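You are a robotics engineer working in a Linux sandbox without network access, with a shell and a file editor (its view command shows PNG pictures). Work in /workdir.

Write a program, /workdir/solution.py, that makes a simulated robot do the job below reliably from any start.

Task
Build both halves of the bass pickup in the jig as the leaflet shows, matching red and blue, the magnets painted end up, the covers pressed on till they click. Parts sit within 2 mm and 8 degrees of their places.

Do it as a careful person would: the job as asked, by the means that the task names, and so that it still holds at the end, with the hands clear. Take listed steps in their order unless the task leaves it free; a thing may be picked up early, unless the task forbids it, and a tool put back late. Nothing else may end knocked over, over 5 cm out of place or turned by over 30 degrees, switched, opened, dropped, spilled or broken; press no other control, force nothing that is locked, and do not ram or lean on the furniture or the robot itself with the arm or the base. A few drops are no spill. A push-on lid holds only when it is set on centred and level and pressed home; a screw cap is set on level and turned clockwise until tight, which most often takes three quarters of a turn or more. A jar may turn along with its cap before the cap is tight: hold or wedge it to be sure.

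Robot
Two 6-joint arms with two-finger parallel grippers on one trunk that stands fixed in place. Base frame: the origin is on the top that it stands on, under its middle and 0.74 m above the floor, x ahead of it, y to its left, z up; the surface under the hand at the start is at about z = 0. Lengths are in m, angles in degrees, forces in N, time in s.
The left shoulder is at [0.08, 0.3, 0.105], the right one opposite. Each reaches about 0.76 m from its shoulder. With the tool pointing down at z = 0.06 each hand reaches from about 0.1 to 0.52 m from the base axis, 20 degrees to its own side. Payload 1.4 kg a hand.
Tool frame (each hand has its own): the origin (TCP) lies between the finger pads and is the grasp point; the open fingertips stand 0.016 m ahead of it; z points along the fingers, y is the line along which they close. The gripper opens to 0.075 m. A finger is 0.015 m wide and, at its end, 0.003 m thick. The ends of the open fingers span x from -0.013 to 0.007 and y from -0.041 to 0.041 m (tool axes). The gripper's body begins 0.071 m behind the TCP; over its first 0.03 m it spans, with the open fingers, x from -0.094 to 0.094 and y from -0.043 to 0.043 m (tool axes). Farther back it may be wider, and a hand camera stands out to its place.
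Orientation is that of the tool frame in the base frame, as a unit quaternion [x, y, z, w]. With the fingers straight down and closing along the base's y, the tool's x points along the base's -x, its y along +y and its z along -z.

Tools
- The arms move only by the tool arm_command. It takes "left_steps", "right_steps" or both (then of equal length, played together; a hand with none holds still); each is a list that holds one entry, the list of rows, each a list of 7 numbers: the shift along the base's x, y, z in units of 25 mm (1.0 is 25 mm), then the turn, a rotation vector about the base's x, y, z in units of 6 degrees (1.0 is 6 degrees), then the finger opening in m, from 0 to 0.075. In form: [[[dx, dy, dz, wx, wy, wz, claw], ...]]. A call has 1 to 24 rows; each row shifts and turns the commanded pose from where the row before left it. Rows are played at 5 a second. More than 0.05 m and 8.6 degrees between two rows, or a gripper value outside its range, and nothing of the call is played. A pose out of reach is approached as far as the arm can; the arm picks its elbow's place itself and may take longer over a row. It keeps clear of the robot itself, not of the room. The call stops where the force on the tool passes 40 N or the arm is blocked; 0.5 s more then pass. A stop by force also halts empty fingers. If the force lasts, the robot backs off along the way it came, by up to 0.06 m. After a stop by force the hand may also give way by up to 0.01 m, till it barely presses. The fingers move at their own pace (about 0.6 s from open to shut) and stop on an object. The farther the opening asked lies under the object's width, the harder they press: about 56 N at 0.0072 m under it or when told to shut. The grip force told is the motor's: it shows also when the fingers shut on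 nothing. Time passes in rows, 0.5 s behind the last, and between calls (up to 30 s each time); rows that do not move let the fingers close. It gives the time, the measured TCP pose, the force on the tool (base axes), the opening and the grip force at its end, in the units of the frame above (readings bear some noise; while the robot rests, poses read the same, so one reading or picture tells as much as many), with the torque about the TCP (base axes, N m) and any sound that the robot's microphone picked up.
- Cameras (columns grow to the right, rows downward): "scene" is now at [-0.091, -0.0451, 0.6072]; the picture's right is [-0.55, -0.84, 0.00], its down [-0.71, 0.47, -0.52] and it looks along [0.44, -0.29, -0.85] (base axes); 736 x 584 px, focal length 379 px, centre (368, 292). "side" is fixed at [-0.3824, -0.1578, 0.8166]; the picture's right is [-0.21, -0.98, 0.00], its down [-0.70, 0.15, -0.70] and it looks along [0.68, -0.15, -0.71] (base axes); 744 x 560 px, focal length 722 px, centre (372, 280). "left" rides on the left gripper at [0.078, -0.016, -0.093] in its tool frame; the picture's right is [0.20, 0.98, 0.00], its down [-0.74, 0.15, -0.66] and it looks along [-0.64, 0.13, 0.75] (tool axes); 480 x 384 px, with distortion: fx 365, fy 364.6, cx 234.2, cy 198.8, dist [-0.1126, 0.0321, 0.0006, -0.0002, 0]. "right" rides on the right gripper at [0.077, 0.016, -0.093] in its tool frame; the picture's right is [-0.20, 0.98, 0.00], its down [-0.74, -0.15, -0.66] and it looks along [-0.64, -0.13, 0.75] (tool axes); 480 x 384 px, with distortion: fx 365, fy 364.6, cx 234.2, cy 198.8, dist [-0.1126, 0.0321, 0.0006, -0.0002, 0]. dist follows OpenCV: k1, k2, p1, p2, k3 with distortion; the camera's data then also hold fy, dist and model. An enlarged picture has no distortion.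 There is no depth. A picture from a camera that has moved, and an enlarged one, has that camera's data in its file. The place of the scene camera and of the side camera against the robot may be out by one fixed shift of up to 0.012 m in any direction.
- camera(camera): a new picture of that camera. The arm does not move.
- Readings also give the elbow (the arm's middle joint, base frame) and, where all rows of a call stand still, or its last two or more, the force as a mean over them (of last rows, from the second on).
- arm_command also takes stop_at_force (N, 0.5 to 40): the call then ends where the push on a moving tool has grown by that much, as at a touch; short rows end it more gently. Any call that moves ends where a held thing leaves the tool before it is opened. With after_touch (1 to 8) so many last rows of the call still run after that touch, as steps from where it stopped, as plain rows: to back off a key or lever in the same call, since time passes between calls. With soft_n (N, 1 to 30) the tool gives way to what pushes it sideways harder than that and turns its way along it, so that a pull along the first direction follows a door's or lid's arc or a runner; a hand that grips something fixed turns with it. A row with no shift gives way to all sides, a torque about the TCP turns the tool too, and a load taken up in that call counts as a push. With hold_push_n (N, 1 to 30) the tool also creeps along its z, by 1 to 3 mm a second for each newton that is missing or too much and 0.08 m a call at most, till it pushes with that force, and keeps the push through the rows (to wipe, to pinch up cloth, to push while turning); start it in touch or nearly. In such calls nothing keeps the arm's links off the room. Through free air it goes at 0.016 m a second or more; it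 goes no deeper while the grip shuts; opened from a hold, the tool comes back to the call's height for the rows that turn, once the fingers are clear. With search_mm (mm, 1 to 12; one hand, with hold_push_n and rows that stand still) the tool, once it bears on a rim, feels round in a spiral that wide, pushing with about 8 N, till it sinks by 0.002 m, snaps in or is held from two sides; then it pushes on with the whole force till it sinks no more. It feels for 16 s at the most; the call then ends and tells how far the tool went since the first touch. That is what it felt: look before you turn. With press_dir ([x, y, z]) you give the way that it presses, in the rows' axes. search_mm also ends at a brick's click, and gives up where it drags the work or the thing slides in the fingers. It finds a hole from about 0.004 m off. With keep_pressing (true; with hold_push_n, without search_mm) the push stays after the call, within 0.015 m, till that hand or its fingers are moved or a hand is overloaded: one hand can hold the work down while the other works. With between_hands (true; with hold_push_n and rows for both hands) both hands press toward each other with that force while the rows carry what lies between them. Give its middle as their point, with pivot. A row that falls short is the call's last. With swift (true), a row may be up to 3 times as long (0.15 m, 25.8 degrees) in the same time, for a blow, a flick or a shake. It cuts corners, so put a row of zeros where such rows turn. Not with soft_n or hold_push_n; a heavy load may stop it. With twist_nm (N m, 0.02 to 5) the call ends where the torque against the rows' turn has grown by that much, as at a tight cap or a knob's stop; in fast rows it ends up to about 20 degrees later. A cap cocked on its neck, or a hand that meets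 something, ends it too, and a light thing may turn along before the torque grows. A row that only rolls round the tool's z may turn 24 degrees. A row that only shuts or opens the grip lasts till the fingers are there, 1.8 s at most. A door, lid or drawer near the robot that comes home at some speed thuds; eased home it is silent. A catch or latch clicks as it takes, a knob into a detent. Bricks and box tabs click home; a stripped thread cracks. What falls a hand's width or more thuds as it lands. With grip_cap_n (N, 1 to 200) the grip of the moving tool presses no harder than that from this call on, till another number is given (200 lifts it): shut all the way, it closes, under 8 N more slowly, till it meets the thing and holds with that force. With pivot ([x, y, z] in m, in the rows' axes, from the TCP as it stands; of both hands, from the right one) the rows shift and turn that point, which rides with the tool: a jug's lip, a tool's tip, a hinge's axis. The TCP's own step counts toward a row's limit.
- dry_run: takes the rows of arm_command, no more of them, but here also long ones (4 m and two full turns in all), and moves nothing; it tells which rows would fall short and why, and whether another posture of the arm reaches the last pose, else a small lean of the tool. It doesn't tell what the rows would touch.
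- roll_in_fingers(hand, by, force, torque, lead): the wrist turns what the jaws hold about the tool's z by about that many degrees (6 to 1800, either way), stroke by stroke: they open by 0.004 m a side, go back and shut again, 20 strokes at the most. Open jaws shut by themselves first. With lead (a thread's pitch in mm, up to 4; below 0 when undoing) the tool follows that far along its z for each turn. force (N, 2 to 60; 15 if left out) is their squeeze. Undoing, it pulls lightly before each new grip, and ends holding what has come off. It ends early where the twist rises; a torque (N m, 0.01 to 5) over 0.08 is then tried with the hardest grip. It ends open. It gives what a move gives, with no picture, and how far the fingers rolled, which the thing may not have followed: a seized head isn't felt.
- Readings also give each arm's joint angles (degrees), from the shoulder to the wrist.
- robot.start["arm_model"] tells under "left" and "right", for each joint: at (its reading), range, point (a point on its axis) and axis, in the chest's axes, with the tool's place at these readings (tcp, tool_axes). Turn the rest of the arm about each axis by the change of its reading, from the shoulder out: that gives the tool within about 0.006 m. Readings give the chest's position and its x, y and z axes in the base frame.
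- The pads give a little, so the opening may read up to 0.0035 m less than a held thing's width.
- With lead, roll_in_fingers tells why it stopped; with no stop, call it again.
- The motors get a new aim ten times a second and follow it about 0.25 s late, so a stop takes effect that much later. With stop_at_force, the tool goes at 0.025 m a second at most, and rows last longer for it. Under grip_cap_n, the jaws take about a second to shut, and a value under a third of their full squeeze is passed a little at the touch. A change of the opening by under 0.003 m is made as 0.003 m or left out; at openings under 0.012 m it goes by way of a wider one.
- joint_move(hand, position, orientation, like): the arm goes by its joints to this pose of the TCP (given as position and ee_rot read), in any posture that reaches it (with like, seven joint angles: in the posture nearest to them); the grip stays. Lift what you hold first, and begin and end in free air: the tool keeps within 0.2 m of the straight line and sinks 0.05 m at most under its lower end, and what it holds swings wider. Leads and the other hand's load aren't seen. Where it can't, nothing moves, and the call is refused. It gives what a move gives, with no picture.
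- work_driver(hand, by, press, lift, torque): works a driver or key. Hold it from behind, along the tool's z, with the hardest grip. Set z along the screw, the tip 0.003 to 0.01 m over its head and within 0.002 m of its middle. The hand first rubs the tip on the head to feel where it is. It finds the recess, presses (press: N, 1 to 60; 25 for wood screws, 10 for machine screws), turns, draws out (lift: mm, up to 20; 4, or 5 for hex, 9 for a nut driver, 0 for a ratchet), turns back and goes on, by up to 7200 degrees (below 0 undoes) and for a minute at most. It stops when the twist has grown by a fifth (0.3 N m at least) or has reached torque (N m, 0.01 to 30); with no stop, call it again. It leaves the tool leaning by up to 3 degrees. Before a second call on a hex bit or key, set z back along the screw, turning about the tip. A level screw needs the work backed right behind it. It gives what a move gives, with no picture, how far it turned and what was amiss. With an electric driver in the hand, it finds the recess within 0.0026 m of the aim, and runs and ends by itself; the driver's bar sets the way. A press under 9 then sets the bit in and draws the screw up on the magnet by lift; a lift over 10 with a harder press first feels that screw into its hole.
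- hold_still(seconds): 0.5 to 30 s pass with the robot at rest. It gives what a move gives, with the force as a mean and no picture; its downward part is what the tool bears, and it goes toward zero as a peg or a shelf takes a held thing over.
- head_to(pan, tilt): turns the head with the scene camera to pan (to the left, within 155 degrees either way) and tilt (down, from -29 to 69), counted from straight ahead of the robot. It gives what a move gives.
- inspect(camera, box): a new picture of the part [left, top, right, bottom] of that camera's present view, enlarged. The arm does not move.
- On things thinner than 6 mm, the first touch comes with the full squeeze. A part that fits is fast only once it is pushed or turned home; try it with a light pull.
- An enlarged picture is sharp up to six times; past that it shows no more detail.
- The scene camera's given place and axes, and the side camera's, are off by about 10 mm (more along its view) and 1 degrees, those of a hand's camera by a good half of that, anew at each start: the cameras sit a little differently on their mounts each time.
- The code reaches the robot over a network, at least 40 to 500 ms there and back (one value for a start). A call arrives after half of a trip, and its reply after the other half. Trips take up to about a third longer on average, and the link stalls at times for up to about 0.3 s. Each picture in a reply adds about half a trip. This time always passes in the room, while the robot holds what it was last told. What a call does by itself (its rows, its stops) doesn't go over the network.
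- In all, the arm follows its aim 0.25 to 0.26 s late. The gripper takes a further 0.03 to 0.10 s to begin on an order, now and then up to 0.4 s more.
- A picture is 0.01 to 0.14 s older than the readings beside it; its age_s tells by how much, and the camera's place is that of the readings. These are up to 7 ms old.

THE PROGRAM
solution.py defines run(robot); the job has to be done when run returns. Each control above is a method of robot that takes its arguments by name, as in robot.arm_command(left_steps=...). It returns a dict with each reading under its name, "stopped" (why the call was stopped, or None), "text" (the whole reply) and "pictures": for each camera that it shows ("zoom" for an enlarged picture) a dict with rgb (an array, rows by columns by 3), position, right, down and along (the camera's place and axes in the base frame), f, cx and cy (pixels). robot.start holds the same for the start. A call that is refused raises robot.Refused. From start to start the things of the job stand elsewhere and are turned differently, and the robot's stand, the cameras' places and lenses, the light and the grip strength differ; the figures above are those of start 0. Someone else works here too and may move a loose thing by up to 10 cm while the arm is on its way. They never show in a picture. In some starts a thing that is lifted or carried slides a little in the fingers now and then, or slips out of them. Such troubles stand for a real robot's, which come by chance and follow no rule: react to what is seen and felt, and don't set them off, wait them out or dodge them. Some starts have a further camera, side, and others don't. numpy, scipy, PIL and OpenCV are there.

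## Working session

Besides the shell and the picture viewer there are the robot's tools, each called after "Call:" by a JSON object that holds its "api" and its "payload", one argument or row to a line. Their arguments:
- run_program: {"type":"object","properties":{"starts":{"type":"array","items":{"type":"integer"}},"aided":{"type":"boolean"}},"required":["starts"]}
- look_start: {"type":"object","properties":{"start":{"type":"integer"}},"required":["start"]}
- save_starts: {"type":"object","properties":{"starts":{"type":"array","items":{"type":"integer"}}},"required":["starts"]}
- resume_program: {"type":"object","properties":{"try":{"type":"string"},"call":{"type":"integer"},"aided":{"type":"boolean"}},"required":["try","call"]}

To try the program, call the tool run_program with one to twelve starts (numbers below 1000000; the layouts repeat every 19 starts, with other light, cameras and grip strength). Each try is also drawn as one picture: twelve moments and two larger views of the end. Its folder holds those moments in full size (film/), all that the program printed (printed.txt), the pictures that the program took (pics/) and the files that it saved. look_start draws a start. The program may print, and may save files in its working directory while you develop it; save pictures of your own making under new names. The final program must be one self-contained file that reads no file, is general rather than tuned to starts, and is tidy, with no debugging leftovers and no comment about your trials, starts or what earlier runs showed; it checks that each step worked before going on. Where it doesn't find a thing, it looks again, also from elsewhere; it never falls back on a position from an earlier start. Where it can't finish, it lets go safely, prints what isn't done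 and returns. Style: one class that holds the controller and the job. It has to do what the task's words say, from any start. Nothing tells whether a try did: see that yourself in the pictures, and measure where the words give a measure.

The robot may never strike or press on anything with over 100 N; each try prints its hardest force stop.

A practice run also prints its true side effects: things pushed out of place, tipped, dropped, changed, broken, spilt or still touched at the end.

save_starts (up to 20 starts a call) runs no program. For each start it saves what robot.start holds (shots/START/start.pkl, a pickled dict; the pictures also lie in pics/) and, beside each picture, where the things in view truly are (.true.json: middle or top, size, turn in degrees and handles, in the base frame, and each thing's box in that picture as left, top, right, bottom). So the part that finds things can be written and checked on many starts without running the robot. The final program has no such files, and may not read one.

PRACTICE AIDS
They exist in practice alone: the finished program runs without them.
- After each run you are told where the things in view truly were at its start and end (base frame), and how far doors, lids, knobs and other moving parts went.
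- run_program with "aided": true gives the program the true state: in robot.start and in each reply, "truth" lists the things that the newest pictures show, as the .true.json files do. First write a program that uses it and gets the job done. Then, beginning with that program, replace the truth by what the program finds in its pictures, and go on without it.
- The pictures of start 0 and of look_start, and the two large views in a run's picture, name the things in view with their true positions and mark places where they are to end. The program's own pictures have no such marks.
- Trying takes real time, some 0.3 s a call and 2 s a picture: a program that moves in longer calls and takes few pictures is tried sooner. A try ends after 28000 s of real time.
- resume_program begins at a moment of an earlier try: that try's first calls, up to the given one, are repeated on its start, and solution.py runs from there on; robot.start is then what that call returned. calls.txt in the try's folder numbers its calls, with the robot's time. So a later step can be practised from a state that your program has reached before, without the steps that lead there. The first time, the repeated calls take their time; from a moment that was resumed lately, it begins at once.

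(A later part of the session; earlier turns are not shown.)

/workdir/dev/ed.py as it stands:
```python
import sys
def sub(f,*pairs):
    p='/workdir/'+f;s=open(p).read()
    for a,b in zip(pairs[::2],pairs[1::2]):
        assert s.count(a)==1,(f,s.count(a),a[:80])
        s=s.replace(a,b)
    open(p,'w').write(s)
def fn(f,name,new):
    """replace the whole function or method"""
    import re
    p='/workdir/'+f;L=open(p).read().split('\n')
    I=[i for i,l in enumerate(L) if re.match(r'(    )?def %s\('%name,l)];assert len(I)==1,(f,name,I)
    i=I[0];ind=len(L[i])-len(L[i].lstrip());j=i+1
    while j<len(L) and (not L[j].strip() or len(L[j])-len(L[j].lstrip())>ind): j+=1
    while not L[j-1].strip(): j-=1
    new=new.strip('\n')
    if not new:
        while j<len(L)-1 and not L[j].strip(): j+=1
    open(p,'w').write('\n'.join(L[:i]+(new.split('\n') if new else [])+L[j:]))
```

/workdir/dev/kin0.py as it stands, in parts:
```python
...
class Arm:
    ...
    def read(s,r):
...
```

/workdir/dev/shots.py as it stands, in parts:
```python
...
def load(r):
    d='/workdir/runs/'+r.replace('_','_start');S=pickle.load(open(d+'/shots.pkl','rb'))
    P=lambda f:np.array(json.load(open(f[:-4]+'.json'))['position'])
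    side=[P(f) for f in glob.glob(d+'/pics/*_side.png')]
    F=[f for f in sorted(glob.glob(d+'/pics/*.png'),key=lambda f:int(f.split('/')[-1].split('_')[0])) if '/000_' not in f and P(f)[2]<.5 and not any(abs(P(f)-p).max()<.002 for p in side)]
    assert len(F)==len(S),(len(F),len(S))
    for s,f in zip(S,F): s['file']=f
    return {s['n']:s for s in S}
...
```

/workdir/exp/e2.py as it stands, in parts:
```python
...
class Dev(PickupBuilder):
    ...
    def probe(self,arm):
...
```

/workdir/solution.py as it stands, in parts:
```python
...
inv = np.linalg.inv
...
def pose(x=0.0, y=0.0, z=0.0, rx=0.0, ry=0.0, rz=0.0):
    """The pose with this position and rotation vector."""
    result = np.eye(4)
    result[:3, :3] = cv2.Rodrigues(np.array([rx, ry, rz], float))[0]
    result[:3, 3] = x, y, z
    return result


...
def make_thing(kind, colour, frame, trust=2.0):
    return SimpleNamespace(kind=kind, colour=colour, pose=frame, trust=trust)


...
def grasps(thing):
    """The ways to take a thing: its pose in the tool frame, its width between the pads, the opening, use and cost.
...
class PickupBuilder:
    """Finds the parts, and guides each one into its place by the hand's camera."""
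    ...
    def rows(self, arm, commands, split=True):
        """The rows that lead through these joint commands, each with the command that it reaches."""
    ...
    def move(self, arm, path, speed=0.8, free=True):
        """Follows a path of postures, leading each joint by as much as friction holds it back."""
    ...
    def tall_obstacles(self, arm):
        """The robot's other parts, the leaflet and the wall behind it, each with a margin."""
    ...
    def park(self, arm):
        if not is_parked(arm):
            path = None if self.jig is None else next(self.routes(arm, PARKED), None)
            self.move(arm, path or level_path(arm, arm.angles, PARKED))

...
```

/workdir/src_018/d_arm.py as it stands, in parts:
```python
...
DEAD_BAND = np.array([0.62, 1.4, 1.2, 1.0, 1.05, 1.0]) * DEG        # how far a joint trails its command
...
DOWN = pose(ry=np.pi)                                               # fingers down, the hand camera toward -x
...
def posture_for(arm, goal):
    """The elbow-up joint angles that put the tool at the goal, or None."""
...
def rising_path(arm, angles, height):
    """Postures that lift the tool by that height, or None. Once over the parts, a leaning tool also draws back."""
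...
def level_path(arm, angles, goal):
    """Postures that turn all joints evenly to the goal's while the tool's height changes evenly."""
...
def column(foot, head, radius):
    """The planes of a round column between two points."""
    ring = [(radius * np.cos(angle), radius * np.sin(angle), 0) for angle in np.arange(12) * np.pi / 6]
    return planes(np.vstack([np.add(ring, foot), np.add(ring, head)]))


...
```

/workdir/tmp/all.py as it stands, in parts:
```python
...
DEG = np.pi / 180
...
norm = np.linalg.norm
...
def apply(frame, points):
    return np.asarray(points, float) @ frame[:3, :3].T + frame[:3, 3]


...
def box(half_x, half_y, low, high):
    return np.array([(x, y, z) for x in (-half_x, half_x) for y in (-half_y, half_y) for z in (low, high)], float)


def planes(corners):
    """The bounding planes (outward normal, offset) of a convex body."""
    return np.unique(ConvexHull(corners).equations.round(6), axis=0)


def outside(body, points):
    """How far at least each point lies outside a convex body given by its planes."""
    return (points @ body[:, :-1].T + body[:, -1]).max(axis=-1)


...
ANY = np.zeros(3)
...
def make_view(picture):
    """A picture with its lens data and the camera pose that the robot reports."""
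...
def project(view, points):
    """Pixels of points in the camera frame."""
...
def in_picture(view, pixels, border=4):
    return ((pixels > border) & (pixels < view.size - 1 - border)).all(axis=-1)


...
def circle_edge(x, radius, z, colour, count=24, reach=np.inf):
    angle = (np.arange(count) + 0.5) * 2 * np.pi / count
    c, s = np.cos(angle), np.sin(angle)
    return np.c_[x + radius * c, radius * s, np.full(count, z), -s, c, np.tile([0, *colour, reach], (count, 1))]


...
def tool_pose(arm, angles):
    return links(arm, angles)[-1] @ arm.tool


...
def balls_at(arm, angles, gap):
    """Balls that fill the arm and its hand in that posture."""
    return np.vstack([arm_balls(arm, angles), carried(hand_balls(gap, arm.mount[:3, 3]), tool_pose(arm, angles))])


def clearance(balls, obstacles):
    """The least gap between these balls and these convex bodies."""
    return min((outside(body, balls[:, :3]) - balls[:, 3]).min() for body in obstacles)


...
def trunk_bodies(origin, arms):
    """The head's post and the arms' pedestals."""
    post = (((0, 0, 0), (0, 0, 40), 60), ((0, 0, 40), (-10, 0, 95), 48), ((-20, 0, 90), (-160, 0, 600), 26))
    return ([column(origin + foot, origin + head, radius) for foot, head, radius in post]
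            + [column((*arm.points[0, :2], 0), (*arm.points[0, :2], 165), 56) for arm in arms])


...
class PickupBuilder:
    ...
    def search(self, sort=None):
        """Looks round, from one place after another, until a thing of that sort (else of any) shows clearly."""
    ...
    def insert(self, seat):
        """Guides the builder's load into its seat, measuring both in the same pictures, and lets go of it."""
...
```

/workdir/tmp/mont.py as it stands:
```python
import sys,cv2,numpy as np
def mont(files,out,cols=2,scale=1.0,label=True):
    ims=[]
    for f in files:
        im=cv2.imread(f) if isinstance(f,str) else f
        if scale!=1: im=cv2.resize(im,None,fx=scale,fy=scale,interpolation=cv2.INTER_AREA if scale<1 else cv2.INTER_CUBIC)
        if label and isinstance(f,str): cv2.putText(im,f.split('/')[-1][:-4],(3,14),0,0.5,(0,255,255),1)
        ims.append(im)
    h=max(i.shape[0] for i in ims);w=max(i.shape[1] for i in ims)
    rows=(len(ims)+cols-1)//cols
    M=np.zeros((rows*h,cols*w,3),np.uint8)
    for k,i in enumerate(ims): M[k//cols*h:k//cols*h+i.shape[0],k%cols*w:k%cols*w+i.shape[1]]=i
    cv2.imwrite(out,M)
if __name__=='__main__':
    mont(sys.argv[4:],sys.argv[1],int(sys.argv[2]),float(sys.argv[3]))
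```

Call:
{"api": "run_program", "payload": {
  "starts": [145,147],
  "aided": true
}}

```text
start 145: the program ran to its end; ended at 278 s after 1218 calls; force stops 0; side effects: none; picture: runs/020_start145/film.png
truly, at the start (base frame, m): base plate middle [0.532, 0.334, 0.004], turned 148.0 degrees; red coil middle [0.55, 0.195, 0.007], turned -25.0 degrees; red magnet middle [0.491, 0.45, 0.009], turned 128.0 degrees; red magnet middle [0.338, 0.39, 0.015], turned -133.0 degrees; red magnet middle [0.417, 0.275, 0.009], turned 45.0 degrees; red magnet middle [0.477, 0.185, 0.009], turned 147.0 degrees; base plate middle [0.063, 0.125, 0.004], turned -98.0 degrees; blue coil middle [0.039, -0.132, 0.007], turned 106.0 degrees; blue magnet middle [0.342, 0.058, 0.009], turned 131.0 degrees; blue magnet middle [0.201, 0.012, 0.015], turned -170.0 degrees; blue magnet middle [0.085, -0.022, 0.009], turned 150.0 degrees; blue magnet middle [0.096, 0.041, 0.009], turned -81.0 degrees; pickup cover middle [0.394, 0.014, 0.006], turned 134.0 degrees; pickup cover middle [0.295, -0.038, 0.006], turned 128.0 degrees; magnet holder middle [0.326, 0.378, 0.006], turned -133.0 degrees; magnet holder middle [0.185, 0.009, 0.006], turned -170.0 degrees
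truly, at the end (base frame, m): base plate middle [0.532, 0.334, 0.004], turned 148.0 degrees; red coil middle [0.55, 0.195, 0.007], turned -25.0 degrees; red magnet middle [0.491, 0.45, 0.009], turned 128.0 degrees; red magnet middle [0.338, 0.39, 0.015], turned -133.0 degrees; red magnet middle [0.417, 0.275, 0.009], turned 45.0 degrees; red magnet middle [0.477, 0.185, 0.009], turned 147.0 degrees; base plate middle [0.063, 0.125, 0.004], turned -98.0 degrees; blue coil middle [0.039, -0.132, 0.007], turned 106.0 degrees; blue magnet middle [0.342, 0.058, 0.009], turned 131.0 degrees; blue magnet middle [0.201, 0.012, 0.015], turned -170.0 degrees; blue magnet middle [0.085, -0.022, 0.009], turned 150.0 degrees; blue magnet middle [0.096, 0.041, 0.009], turned -81.0 degrees; pickup cover middle [0.394, 0.014, 0.006], turned 134.0 degrees; pickup cover middle [0.295, -0.038, 0.006], turned 128.0 degrees; magnet holder middle [0.326, 0.378, 0.006], turned -133.0 degrees
1212

start 147: the program ran to its end; ended at 170 s after 1487 calls; force stops 0; side effects: none; picture: runs/020_start147/film.png
truly, at the start (base frame, m): base plate middle [0.071, 0.087, 0.004], turned 125.0 degrees; red coil middle [0.068, -0.157, 0.007], turned 140.0 degrees; red magnet middle [0.132, -0.05, 0.009], turned -40.0 degrees; red magnet middle [0.211, -0.05, 0.009], turned -115.0 degrees; red magnet middle [0.109, -0.098, 0.015], turned -51.0 degrees; red magnet middle [0.161, -0.011, 0.009], turned 11.0 degrees; base plate middle [0.182, -0.223, 0.004], turned 121.0 degrees; blue coil middle [0.4, -0.318, 0.007], turned 48.0 degrees; blue magnet middle [0.339, -0.085, 0.009], turned -123.0 degrees; blue magnet middle [0.295, -0.398, 0.015], turned -66.0 degrees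; blue magnet middle [0.309, -0.429, 0.015], turned -66.0 degrees; blue magnet middle [0.451, -0.289, 0.009], turned 76.0 degrees; pickup cover middle [0.264, 0.05, 0.006], turned -151.0 degrees; pickup cover middle [0.394, -0.128, 0.006], turned -120.0 degrees; magnet holder middle [0.302, -0.413, 0.006], turned -66.0 degrees; pickup leaflet middle [0.531, 0.012, 0.133], turned -48.0 degrees
truly, at the end (base frame, m): base plate middle [0.071, 0.087, 0.004], turned 125.0 degrees; red coil middle [0.068, -0.157, 0.007], turned 140.0 degrees; red magnet middle [0.132, -0.05, 0.009], turned -40.0 degrees; red magnet middle [0.211, -0.05, 0.009], turned -115.0 degrees; red magnet middle [0.109, -0.098, 0.015], turned -51.0 degrees; red magnet middle [0.161, -0.011, 0.009], turned 11.0 degrees; base plate middle [0.182, -0.223, 0.004], turned 121.0 degrees; blue coil middle [0.4, -0.318, 0.007], turned 48.0 degrees; blue magnet middle [0.339, -0.085, 0.009], turned -123.0 degrees; blue magnet middle [0.295, -0.398, 0.015], turned -66.0 degrees; blue magnet middle [0.309, -0.429, 0.015], turned -66.0 degrees; blue magnet middle [0.451, -0.289, 0.009], turned 76.0 degrees; pickup cover middle [0.264, 0.05, 0.006], turned -151.0 degrees; pickup cover middle [0.394, -0.128, 0.006], turned -120.0 degrees; magnet holder middle [0.302, -0.413, 0.006], turned -66.0 degrees; magnet holder middle [0.099, -0.085, 0.006], turned -51.0 degrees
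1481
```

```bash
cd /workdir; cat > dev/probe_an.py <<'EOF'
exec(open('/workdir/dev/tools.py').read())
from collections import Counter
D=[]
for r in ('145','147'):
    model,arms,out=pickle.load(open(f'runs/020_start{r}/probe.pkl','rb'));arms={a['name']:SimpleNamespace(**a) for a in arms}
    for name,path,txt in out:
        m=re.search(r'fall short: row ([\d, ]+).*?\(row \d+: ([^;]*); short by ([\d.]+) m and ([\d.]+)',txt)
        first=int(m[1].split(',')[0]) if m else 99
        D.append(SimpleNamespace(arm=arms[name],arms=list(arms.values()),path=path,first=first,why=m and m[2],short=m and float(m[3])*1000,deg=m and float(m[4]),txt=txt,run=r))
if __name__=='__main__':
    for a in arms.values(): print(a.points.round(0).tolist())
    print(Counter((d.first,d.why) for d in D))
    print([d.txt for d in D if d.first==9][0]);print(sorted(d.short for d in D if d.first==9)[:20])
    for lo in range(-25,55,8):
        s=[d for d in D if lo<=min(clearance(balls_at(d.arm,q,75),trunk_bodies(np.zeros(3),d.arms)) for q in d.path[[-1,-3]])<lo+8 and d.first>6]
        print(lo,len(s),'%.2f'%np.mean([d.first==99 for d in s]))
EOF
python3 dev/probe_an.py
```

```text
[[60.0, 300.0, 64.0], [80.0, 296.0, 105.0], [98.0, 293.0, 368.0], [345.0, 245.0, 384.0], [383.0, 237.0, 310.0], [344.0, 244.0, 274.0]]
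[[60.0, -300.0, 64.0], [80.0, -300.0, 105.0], [194.0, -299.0, 343.0], [446.0, -296.0, 362.0], [484.0, -296.0, 287.0], [445.0, -296.0, 252.0]]
Counter({(99, None): 1649, (8, "the arm would meet the robot's body"): 264, (9, "the arm would meet the robot's body"): 259, (6, "the arm would meet the robot's body"): 165, (3, "the arm would meet the robot's body"): 162, (7, "the arm would meet the robot's body"): 125, (4, "the arm would meet the robot's body"): 23, (5, "the arm would meet the robot's body"): 18, (7, 'the arm would meet the other arm'): 17, (6, 'the arm would meet the other arm'): 5, (9, 'the arm would meet the other arm'): 4, (8, 'the arm would meet the other arm'): 2})
left hand would fall short: row 9 (row 9: the arm would meet the robot's body; short by 0.016 m and 0.0 degrees; no clear posture reaches the last pose from here; it does with the tool turned by [-10.0, 11.0, 0.0] degrees about the base axes)
[4.0, 4.0, 4.0, 4.0, 4.0, 4.0, 4.0, 4.0, 4.0, 4.0, 5.0, 5.0, 5.0, 5.0, 5.0, 5.0, 5.0, 5.0, 5.0, 5.0]
-25 104 0.01
-17 204 0.08
-9 205 0.41
-1 252 0.68
7 254 0.75
15 290 0.80
23 253 0.85
31 257 0.93
39 192 0.99
47 186 1.00
```

```bash
cd /workdir; ls runs/019_start145/film | head -20; python3 -c "
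import cv2,sys
sys.path.insert(0,'tmp');from mont import mont
import glob
F=sorted(glob.glob('runs/019_start145/film/*'))
mont([cv2.imread(F[i]) for i in (0,5,8,11)],'tmp/a.png',2)"
```

```text
00_0s.png
01_27s.png
02_63s.png
03_86s.png
04_124s.png
05_154s.png
06_222s.png
07_286s.png
08_400s.png
09_498s.png
10_648s.png
11_701s.png
```

View /workdir/tmp/a.png

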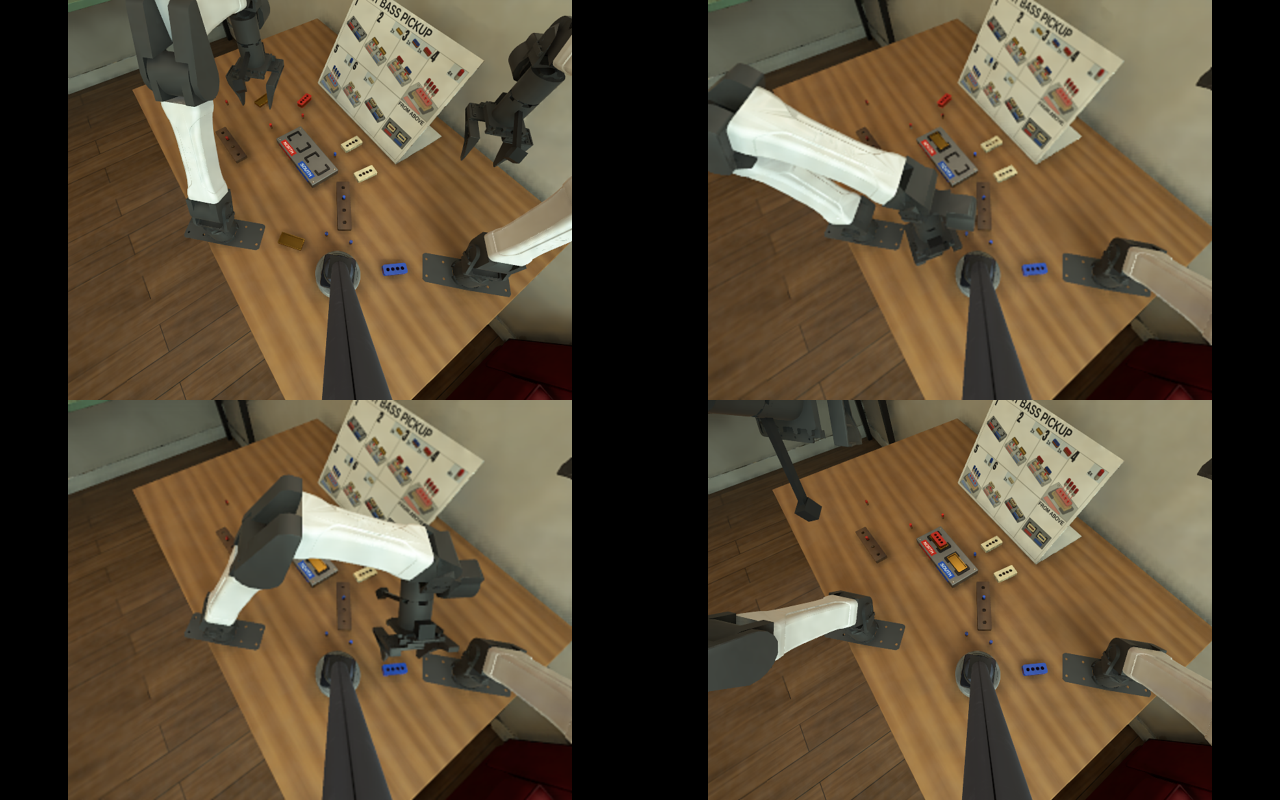

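```bash
cd /workdir; cat > dev/probe_fit.py <<'EOF'
__name__='x';exec(open('/workdir/dev/probe_an.py').read())
# labelled postures
S=[]
for d in D:
    if d.why and 'other arm' in d.why: continue
    for i in (2,5,6,7,8):
        if i+1<d.first and (i>5): S.append((d.arm,d.path[i],1,0))
        if i+1==d.first: S.append((d.arm,d.path[i],0,d.short))
B=np.array([balls_at(a,q,75) for a,q,_,_ in S]);Y=np.array([s[2] for s in S]);T=np.array([tool_pose(a,q) for a,q,_,_ in S])
arms=D[0].arms;tb=trunk_bodies(np.zeros(3),arms)
plates=[planes(np.vstack([box(36,100,0,5),box(36,36,0,64)])+[*a.points[0,:2],0]) for a in arms]
C=np.array([outside(b,B[...,:3])-B[...,3] for b in tb+plates])  # body, sample, ball
if __name__=='x' and len(sys.argv)==1:
    G={'upper':slice(0,2),'fore':slice(2,7),'knuck':slice(7,8),'body':slice(8,14),'cam':slice(14,16),'wrist':slice(16,18),'tip':slice(18,58),'fing':slice(58,None)}
    for k,n in enumerate(['foot','neck','pole','pedL','pedR','plL','plR']):
        print(n,' '.join('%s %s'%(g,np.sort(C[k][Y==1][:,s].min(1))[[0,5,20]].round(0).astype(int)) for g,s in G.items()))
    c=C[:5].min((0,2));cp=C[5:].min((0,2))
    for lo in range(-20,40,5):
        m=(cp>=lo)&(cp<lo+5)&(c>10);print(lo,m.sum(),Y[m].mean().round(2))
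    m=(Y==0)&(c>12)&(cp>15);print(m.sum(),(Y==0).sum())
    for i in np.where(m)[0][:40]:
        k,b=np.unravel_index(C[:5,i].argmin(),C[:5,i].shape);print(S[i][0].name[0],T[i][:3,3].round(0),(S[i][1]/DEG).round(0),S[i][3],k,b,c[i].round(0))
EOF
python3 dev/probe_fit.py
```

```text
foot upper [136 146 157] fore [128 136 147] knuck [46 66 87] body [-7  9 21] cam [-4  0 10] wrist [23 44 55] tip [-4 -2  0] fing [-5 -2  2]
neck upper [ 91 102 106] fore [ 74  88 103] knuck [-2 21 45] body [-16  -9   0] cam [-17 -12  -5] wrist [ 4 17 26] tip [-13  -7   0] fing [-10  -8  -6]
pole upper [51 65 71] fore [-14 -10  -6] knuck [ 9 14 19] body [ 2  6 11] cam [-6 -3  1] wrist [ 9 28 36] tip [ 5 16 22] fing [-4 -1  7]
pedL upper [34 40 48] fore [34 48 56] knuck [ 8 12 26] body [ 0  6 16] cam [-23 -15  -8] wrist [13 22 29] tip [12 18 23] fing [-2  2  9]
pedR upper [36 41 48] fore [34 43 53] knuck [ 6 15 26] body [ 2 10 17] cam [-21 -16  -9] wrist [ 6 23 31] tip [ 7 14 24] fing [0 3 8]
plL upper [118 137 150] fore [128 136 151] knuck [ 74  94 101] body [20 29 35] cam [ 3 17 32] wrist [48 56 65] tip [ 7 15 19] fing [ 7 16 21]
plR upper [128 145 150] fore [129 138 148] knuck [69 91 98] body [20 26 34] cam [ 3 22 30] wrist [43 54 65] tip [ 8 12 18] fing [ 7 15 18]
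-20 0 nan
-15 0 nan
-10 0 nan
-5 0 nan
0 9 0.11
5 15 0.13
10 48 0.35
15 83 0.59
20 120 0.77
25 154 0.86
30 188 0.94
35 211 0.97
121 975
l [165. 186.  23.] [ 64. -23. 147.  57.  90. -85.] 5.0 3 123 32.0
l [  58. -141.   20.] [ 96.  41.  73.  66.  90. -85.] 26.0 0 109 23.0
l [  3. 175.  59.] [ 96. -31. 142.  69.  90.  84.] 15.0 3 122 15.0
l [ 107. -135.   22.] [ 89.  41.  71.  67.  90. -79.] 14.0 4 7 22.0
l [  84. -149.   44.] [81. 45. 60. 75. 90. 76.] 29.0 4 127 35.0
l [-67. 127.  87.] [114. -13. 125.  68.  90.  90.] 35.0 2 7 12.0
l [-82. 130. 169.] [126.  -9. 102.  82.  97.  55.] 74.0 2 8 17.0
l [ 61. 170.  50.] [ 89. -35. 145.  62. 102.  57.] 26.0 3 126 14.0
l [130. 185.  56.] [ 81. -14. 136.  67.  98. -41.] 20.0 3 14 27.0
l [-46. 222.  54.] [125. -31. 143.  68.  90.  80.] 4.0 3 122 12.0
l [ 38. 157.  64.] [ 87. -20. 135.  65.  90.  40.] 11.0 1 119 36.0
l [-71. 201.  52.] [108. -33. 150.  59.  42. -85.] 8.0 3 127 29.0
l [ 21. 148.  23.] [ 99. -22. 145.  52.  98.  57.] 21.0 1 119 19.0
l [ 21. 143.  28.] [120. -24. 146.  58.  90. -95.] 9.0 3 121 31.0
l [ 98. 168.  89.] [104.  -6. 128.  79. 106. -35.] 8.0 2 7 18.0
l [  11. -176.   74.] [ 90.  46.  52.  81.  88. 106.] 78.0 4 127 14.0
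l [94. 71. 97.] [ 87.   2. 109.  71.  91. -26.] 4.0 2 119 20.0
l [ 54. 153.  49.] [ 75. -27. 142.  64.  90.  81.] 26.0 3 124 26.0
l [ 32. 147.  55.] [ 116.  -29.  142.   67.   90. -101.] 10.0 3 119 20.0
l [102.  36.  86.] [  90.   -3.  117.   67.   90. -103.] 9.0 2 9 15.0
l [  93. -158.   46.] [ 96.  38.  76.  59. 131.  78.] 30.0 4 123 27.0
l [  4. 138.  77.] [105. -12. 126.  66.  90.  15.] 10.0 2 7 14.0
l [189. 318.  51.] [-16. -31. 143.  64.  97.  62.] 11.0 3 126 14.0
r [  89. -138.   14.] [ 95. -20. 147.  53.  90. -86.] 29.0 0 119 23.0
r [  19. -127.   17.] [ 89. -20. 146.  54.  90. 104.] 14.0 0 116 18.0
r [104. -40.  87.] [ 87.   5. 108.  67.  90. -44.] 6.0 2 118 18.0
r [  -6. -169.   54.] [ 73. -14. 143.  66.  66.  56.] 13.0 4 125 24.0
r [  -8. -221.   86.] [130.  -7. 127.  80.  90.   1.] 47.0 4 14 23.0
r [ -14. -124.   86.] [121. -10. 123.  67.  90. -39.] 65.0 2 7 12.0
r [ 20. 143.  26.] [ 90.  37.  78.  65.  90. 110.] 5.0 0 111 25.0
r [  77. -127.   20.] [  99.  -21.  146.   55.   90. -101.] 17.0 0 121 29.0
r [ -65. -137.   88.] [115. -14. 125.  69.  90.  82.] 8.0 2 118 15.0
r [108.  30.  78.] [ 89.  15.  98.  67.  90. -80.] 5.0 1 98 17.0
r [ 79. 150.  51.] [77. 39. 72. 68. 76. 93.] 20.0 3 14 46.0
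r [  17. -131.   83.] [103. -11. 124.  67.  90.   4.] 4.0 2 9 14.0
r [  24. -143.   23.] [ 88. -19. 144.  55.  90.  69.] 15.0 0 110 27.0
r [ -23. -140.   89.] [124. -11. 123.  68.  90. -28.] 67.0 2 7 24.0
r [ -53. -141.   75.] [116. -13. 127.  65.  93.  61.] 43.0 2 7 14.0
r [  60. -150.   66.] [ 74. -27. 138.  69.  91.  82.] 9.0 4 125 30.0
r [ 140. -151.   47.] [ 98. -23. 147.  59. 111. -82.] 4.0 4 120 29.0/workdir/dev/probe_fit.py:19: RuntimeWarning: Mean of empty slice.
  m=(cp>=lo)&(cp<lo+5)&(c>10);print(lo,m.sum(),Y[m].mean().round(2))
numpy/_core/_methods.py:144: RuntimeWarning: invalid value encountered in scalar divide
  ret = ret.dtype.type(ret / rcount)
```

```bash
cd /workdir; cat > tmp/e3.py <<'EOF'
import sys;sys.path.insert(0,'/workdir/dev')
from ed import *
fn('src/d_arm.py','trunk_bodies','''
def trunk_bodies(origin, arms):
    """The head's post, and the arms' pedestals with their foot plates."""
    post = (((0, 0, 0), (0, 0, 40), 60), ((0, 0, 40), (-10, 0, 95), 48), ((-20, 0, 90), (-160, 0, 600), 26))
    feet = [arm.points[0] * (1, 1, 0) for arm in arms]
    return ([column(origin + foot, origin + head, radius) for foot, head, radius in post]
            + [column(foot, foot + (0, 0, 165), 56) for foot in feet] + [planes(foot + box(36, 100, 0, 20)) for foot in feet])
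''')
EOF
python3 tmp/e3.py
cat > dev/probe2.py <<'EOF'

import pickle,time,os
def run(robot):
    me=PickupBuilder(robot);out=[];k=int(os.getcwd().split('start')[-1])%2
    for arm in me.arms: me.park(arm)
    for arm in me.arms:
        side=1 if arm.name=='left' else -1
        home=posture_for(arm,pose(260,side*130,130,rz=-side*.6)@DOWN);me.move(arm,level_path(arm,arm.angles,home))
        obs=me.tall_obstacles(arm)
        th=make_thing('coil','blue',[pose(68,-157,rz=140*DEG),pose(39,-132,rz=106*DEG)][k])
        for g in list(grasps(th))[1::2]:
            T=th.pose@inv(g.hold);q=posture_for(arm,T)
            if q is None: continue
            c=clearance(balls_at(arm,q,g.opening),obs);up=rising_path(arm,q,52)
            if c<-15 or up is None: continue
            res=[]
            for op in (g.opening,75):
                arm.opening=op
                mid=np.r_[home[0],up[-1][1:]];path=[*np.linspace(home,mid,4)[1:],*np.linspace(mid,up[-1],5)[1:],up[2],q]
                path+=[q+DEAD_BAND*(a,b,e,e,0,0) for e,a,b in product((1,-1),repeat=3)]
                res.append(robot.dry_run(**{arm.name+'_steps':[[r for r,_ in me.rows(arm,path,split=False)]]})['text'])
            out.append((arm.name,vars(g),q,c,res))
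        me.park(arm)
    pickle.dump(out,open('probe.pkl','wb'));print(len(out))
EOF
cat src/[a-y]_*.py dev/probe2.py > solution.py
```

```text
(no output)
```

Call:
{"api": "run_program", "payload": {
  "starts": [145,144],
  "aided": true
}}

```text
start 145: the program ran to its end; ended at 56 s after 142 calls; force stops 0; side effects: none; picture: runs/021_start145/film.png
truly, at the start (base frame, m): base plate middle [0.532, 0.334, 0.004], turned 148.0 degrees; red coil middle [0.55, 0.195, 0.007], turned -25.0 degrees; red magnet middle [0.491, 0.45, 0.009], turned 128.0 degrees; red magnet middle [0.338, 0.39, 0.015], turned -133.0 degrees; red magnet middle [0.417, 0.275, 0.009], turned 45.0 degrees; red magnet middle [0.477, 0.185, 0.009], turned 147.0 degrees; base plate middle [0.063, 0.125, 0.004], turned -98.0 degrees; blue coil middle [0.039, -0.132, 0.007], turned 106.0 degrees; blue magnet middle [0.342, 0.058, 0.009], turned 131.0 degrees; blue magnet middle [0.201, 0.012, 0.015], turned -170.0 degrees; blue magnet middle [0.085, -0.022, 0.009], turned 150.0 degrees; blue magnet middle [0.096, 0.041, 0.009], turned -81.0 degrees; pickup cover middle [0.394, 0.014, 0.006], turned 134.0 degrees; pickup cover middle [0.295, -0.038, 0.006], turned 128.0 degrees; magnet holder middle [0.326, 0.378, 0.006], turned -133.0 degrees; magnet holder middle [0.185, 0.009, 0.006], turned -170.0 degrees
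truly, at the end (base frame, m): base plate middle [0.532, 0.334, 0.004], turned 148.0 degrees; red coil middle [0.55, 0.195, 0.007], turned -25.0 degrees; red magnet middle [0.491, 0.45, 0.009], turned 128.0 degrees; red magnet middle [0.338, 0.39, 0.015], turned -133.0 degrees; red magnet middle [0.417, 0.275, 0.009], turned 45.0 degrees; red magnet middle [0.477, 0.185, 0.009], turned 147.0 degrees; base plate middle [0.063, 0.125, 0.004], turned -98.0 degrees; blue coil middle [0.039, -0.132, 0.007], turned 106.0 degrees; blue magnet middle [0.342, 0.058, 0.009], turned 131.0 degrees; blue magnet middle [0.201, 0.012, 0.015], turned -170.0 degrees; blue magnet middle [0.085, -0.022, 0.009], turned 150.0 degrees; blue magnet middle [0.096, 0.041, 0.009], turned -81.0 degrees; pickup cover middle [0.394, 0.014, 0.006], turned 134.0 degrees; pickup cover middle [0.295, -0.038, 0.006], turned 128.0 degrees; magnet holder middle [0.326, 0.378, 0.006], turned -133.0 degrees
68

start 144: the program ran to its end; ended at 126 s after 272 calls; force stops 0; side effects: none; picture: runs/021_start144/film.png
truly, at the start (base frame, m): base plate middle [0.189, 0.101, 0.004], turned -71.0 degrees; red coil middle [0.161, -0.294, 0.007], turned -119.0 degrees; red magnet middle [0.234, 0.026, 0.009], turned -69.0 degrees; red magnet middle [0.206, 0.018, 0.009], turned -145.0 degrees; red magnet middle [0.228, -0.038, 0.009], turned 117.0 degrees; red magnet middle [0.425, -0.012, 0.009], turned -143.0 degrees; base plate middle [0.456, -0.138, 0.004], turned -46.0 degrees; blue coil middle [0.469, -0.045, 0.007], turned -54.0 degrees; blue magnet middle [0.497, -0.088, 0.009], turned 128.0 degrees; blue magnet middle [0.475, -0.277, 0.009], turned 27.0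 degrees; blue magnet middle [0.533, -0.332, 0.009], turned -79.0 degrees; blue magnet middle [0.61, -0.343, 0.009], turned 103.0 degrees; pickup cover middle [0.288, -0.01, 0.006], turned -42.0 degrees; pickup cover middle [0.385, -0.059, 0.006], turned 93.0 degrees; magnet holder middle [0.479, -0.349, 0.006], turned -45.0 degrees; magnet holder middle [0.175, -0.045, 0.006], turned -45.0 degrees
truly, at the end (base frame, m): base plate middle [0.189, 0.101, 0.004], turned -71.0 degrees; red coil middle [0.161, -0.294, 0.007], turned -119.0 degrees; red magnet middle [0.234, 0.026, 0.009], turned -69.0 degrees; red magnet middle [0.206, 0.018, 0.009], turned -145.0 degrees; red magnet middle [0.228, -0.038, 0.009], turned 117.0 degrees; red magnet middle [0.425, -0.012, 0.009], turned -143.0 degrees; base plate middle [0.456, -0.138, 0.004], turned -46.0 degrees; blue coil middle [0.469, -0.045, 0.007], turned -54.0 degrees; blue magnet middle [0.497, -0.088, 0.009], turned 128.0 degrees; blue magnet middle [0.61, -0.343, 0.009], turned 103.0 degrees; pickup cover middle [0.288, -0.01, 0.006], turned -42.0 degrees; pickup cover middle [0.385, -0.059, 0.006], turned 93.0 degrees; magnet holder middle [0.479, -0.349, 0.006], turned -45.0 degrees; magnet holder middle [0.175, -0.045, 0.006], turned -45.0 degrees
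133
```

```bash
cd /workdir; cat > tmp/p2.py <<'EOF'
exec(open('/workdir/dev/tools.py').read())
def sh(t):
    m=re.search(r'fall short: row ([\d, ]+).*?short by ([\d.]+) m',t)
    return 'OK' if not m else '%s/%d:%.0f'%(m[1].split(',')[0].strip(),len(m[1].split(',')),float(m[2])*1000)
for r in (145,144):
    O=pickle.load(open(f'runs/021_start{r}/probe.pkl','rb'));print(r,len(O),sum(sh(o[4][0])!=sh(o[4][1]) for o in O))
    for n,g,q,c,res in O:
        s=sh(res[0])
        if s=='OK' or int(s.split('/')[0])>=(9 if r==145 else 99): print(n[0],g['width'],apply(inv(g['hold']),(1,0,16))[:2].round(0),(q/DEG).round(0).astype(int),'c%.0f'%c,*map(sh,res))
EOF
python3 tmp/p2.py
```

```text
145 68 0
l 56 [0. 0.] [ 98  43  69  68  90 -66] c15 14/4:10 14/4:10
l 56 [-0. -7.] [ 97  42  70  68  90 -67] c17 14/4:8 14/4:8
l 56 [0. 0.] [ 94  38  75  63  81 -69] c17 14/4:8 14/4:8
l 56 [-0. -7.] [ 93  38  76  63  81 -70] c19 14/3:8 14/3:8
l 56 [0. 0.] [ 91  36  79  59  73 -72] c20 14/3:7 14/3:7
l 56 [-0. -7.] [ 90  35  80  59  73 -73] c20 14/3:5 14/3:5
l 56 [0. 0.] [ 87  34  83  56  64 -75] c21 14/3:5 14/3:5
l 56 [-0. -7.] [ 86  34  84  57  64 -76] c22 14/3:4 14/3:4
l 56 [0. 0.] [ 84  33  86  54  56 -78] c23 14/3:4 14/3:4
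l 56 [-0. -7.] [ 83  33  86  55  55 -79] c23 16/1:10 16/1:10
l 56 [-0. -0.] [ 81  33  88  53  49 -80] c22 16/1:11 16/1:11
l 56 [-0. -7.] [ 80  33  88  53  49 -81] c24 OK OK
l 56 [0. 0.] [ 79  33  89  52  44 -82] c24 16/1:6 16/1:6
l 56 [-0. -7.] [ 79  34  89  53  44 -84] c26 OK OK
l 56 [0. 0.] [ 78  34  90  51  40 -84] c25 OK OK
l 56 [-0. -7.] [ 77  34  90  53  40 -85] c26 OK OK
l 24 [ 6. -0.] [91 49 59 72 90 17] c-5 12/3:5 12/3:5
l 24 [19. -0.] [92 45 65 70 90 18] c-4 10/4:17 10/4:17
l 24 [-6.  0.] [92 40 73 58 93 18] c-12 10/4:9 10/4:9
l 24 [-19.   0.] [92 43 68 60 93 17] c-12 OK OK
l 56 [-0. -0.] [ 87  36  81  63  90 103] c19 14/4:9 14/4:9
l 56 [0. 7.] [ 88  36  80  64  90 104] c18 14/4:9 14/4:9
l 56 [-0. -0.] [ 91  38  75  69 100 107] c18 14/3:10 14/3:10
l 56 [0. 7.] [ 92  39  74  70  99 108] c18 14/3:8 14/3:8
l 56 [-0. -0.] [83 35 85 59 80 99] c21 14/4:8 14/4:8
l 56 [0. 7.] [ 84  35  85  59  80 100] c19 14/4:9 14/4:9
l 56 [-0. -0.] [79 35 88 55 70 95] c21 14/2:5 14/2:5
l 56 [0. 7.] [80 35 88 55 70 96] c21 14/4:7 14/4:7
l 56 [-0.  0.] [75 36 90 53 60 91] c23 OK OK
l 56 [0. 7.] [76 36 91 52 60 93] c22 14/2:3 14/2:3
r 24 [0. 0.] [ 99  -8 136  52  90  -7] c-10 9/8:14 9/8:14
r 24 [-6.  0.] [ 99  -9 137  52  90  -7] c-4 9/8:8 9/8:8
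r 24 [19.  0.] [ 99 -15 140  45  89  -7] c-12 10/4:15 10/4:15
r 56 [0. 0.] [112 -19 144  55  90 -84] c15 10/4:13 10/4:13
r 56 [-0. -7.] [110 -19 144  55  90 -86] c17 10/4:13 10/4:13
r 56 [0. 0.] [101 -20 143  58  80 -95] c17 10/4:13 10/4:13
r 56 [-0. -7.] [ 99 -19 143  58  80 -97] c19 10/4:13 10/4:13
r 56 [0. 0.] [123 -16 144  54 100 -73] c13 10/4:13 10/4:13
r 56 [-0. -7.] [120 -16 145  54 100 -75] c13 10/4:13 10/4:13
r 56 [0. 0.] [  93  -18  141   60   73 -104] c20 10/4:12 10/4:12
r 56 [-0. -7.] [  90  -17  141   61   73 -106] c20 10/4:11 10/4:11
r 56 [0. 0.] [131  -9 143  55 108 -63] c9 10/4:12 10/4:12
r 56 [-0. -7.] [129 -10 144  54 108 -66] c9 10/4:12 10/4:12
r 56 [-0. -7.] [136  -2 142  55 116 -56] c7 10/4:11 10/4:11
r 56 [-0. -0.] [ 83 -16 142  54  90  67] c19 10/4:15 10/4:15
r 56 [0. 7.] [ 85 -16 142  54  90  69] c18 10/4:15 10/4:15
r 56 [-0. -0.] [ 93 -20 143  54 100  77] c18 10/4:15 10/4:15
r 56 [0. 7.] [ 95 -20 143  55 100  79] c18 10/4:14 10/4:14
r 56 [-0. -0.] [ 75  -9 140  55  81  58] c21 10/4:12 10/4:12
r 56 [0. 7.] [ 76 -10 140  55  81  60] c19 10/4:13 10/4:13
r 56 [-0. -0.] [102 -21 143  56 108  85] c17 10/4:13 10/4:13
r 56 [0. 7.] [104 -20 143  57 108  88] c17 10/4:13 10/4:13
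r 56 [-0. -0.] [ 68  -1 137  57  74  50] c21 10/4:8 10/4:8
r 56 [0. 7.] [ 70  -3 138  57  74  52] c21 10/4:11 10/4:11
r 56 [-0. -0.] [112 -19 143  59 117  96] c15 10/4:12 10/4:12
r 56 [0. 7.] [114 -18 143  59 117  99] c15 10/4:12 10/4:12
r 56 [-0.  0.] [ 63   8 133  61  69  43] c23 12/1:4 12/1:4
r 56 [0. 7.] [ 64   7 135  60  68  44] c22 10/4:7 10/4:7
r 56 [-0. -0.] [120 -14 142  62 124 107] c13 10/4:11 10/4:11
r 56 [0. 7.] [122 -14 141  63 123 110] c13 10/4:9 10/4:9
144 133 0
l 56 [-0. -7.] [ 82  26  98  30  65 -42] c15 OK OK
l 56 [-0. -7.] [ 80  24 104  23  60 -42] c17 OK OK
l 56 [-0. -7.] [ 78  22 109  16  56 -41] c18 OK OK
l 56 [0. 0.] [ 78  22 112  10  53 -39] c13 OK OK
l 56 [-0. -7.] [ 77  21 113  10  52 -40] c18 OK OK
l 24 [19. -0.] [100  26 101  30 125  53] c3 OK OK
r 56 [-0. -0.] [ 78 -16 142  54  90  28] c9 OK OK
r 56 [-0. -0.] [ 74  -5 136  58  86  24] c11 OK OK
r 56 [-0. -0.] [ 71   5 130  63  83  20] c12 OK OK
r 56 [0. 7.] [ 72   4 132  63  83  21] c6 OK OK
r 56 [-0.  0.] [ 69  16 124  69  80  17] c12 OK OK
r 56 [0. 7.] [ 70  14 126  68  80  17] c7 OK OK
```

```bash
cd /workdir; cat > tmp/p3.py <<'EOF'
exec(open('/workdir/dev/tools.py').read());from shots import load,pic
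ims=[]
for r in ('019_147','019_137','019_140','019_143','019_135'):
    S=load(r);best=[]
    for n,s in S.items():
        if 'aim' in s['tag'].split()[-1] or 'put_down' in s['tag'].split()[-1]:
            v=make_view(pic(s));v.pose=s['cam'];u=project(v,apply(inv(v.pose),[(0,0,0),(0,0,70)]))
            if in_picture(v,u,-40).all(): best.append((norm(u[1]-v.centre),n,v))
    for _,n,v in sorted(best)[:2]:
        im=np.clip(v.rgb[:,:,::-1]*1.6,0,255).astype(np.uint8).copy()
        for c,rad,col in(((0,0,0),60,(0,255,0)),((0,0,40),48,(0,255,255)),((-10,0,95),48,(255,0,255))):
            P=circle_edge(c[0],rad,c[2],ANY,60)[:,:3]
            for u in project(v,apply(inv(v.pose),P)): cv2.circle(im,(int(u[0]),int(u[1])),1,col,-1)
        ims.append(im);print(r,n)
mont(ims[:6],'tmp/a.png',3)
EOF
python3 tmp/p3.py
```

```text
019_137 331
019_137 367
019_135 243
019_135 590
```

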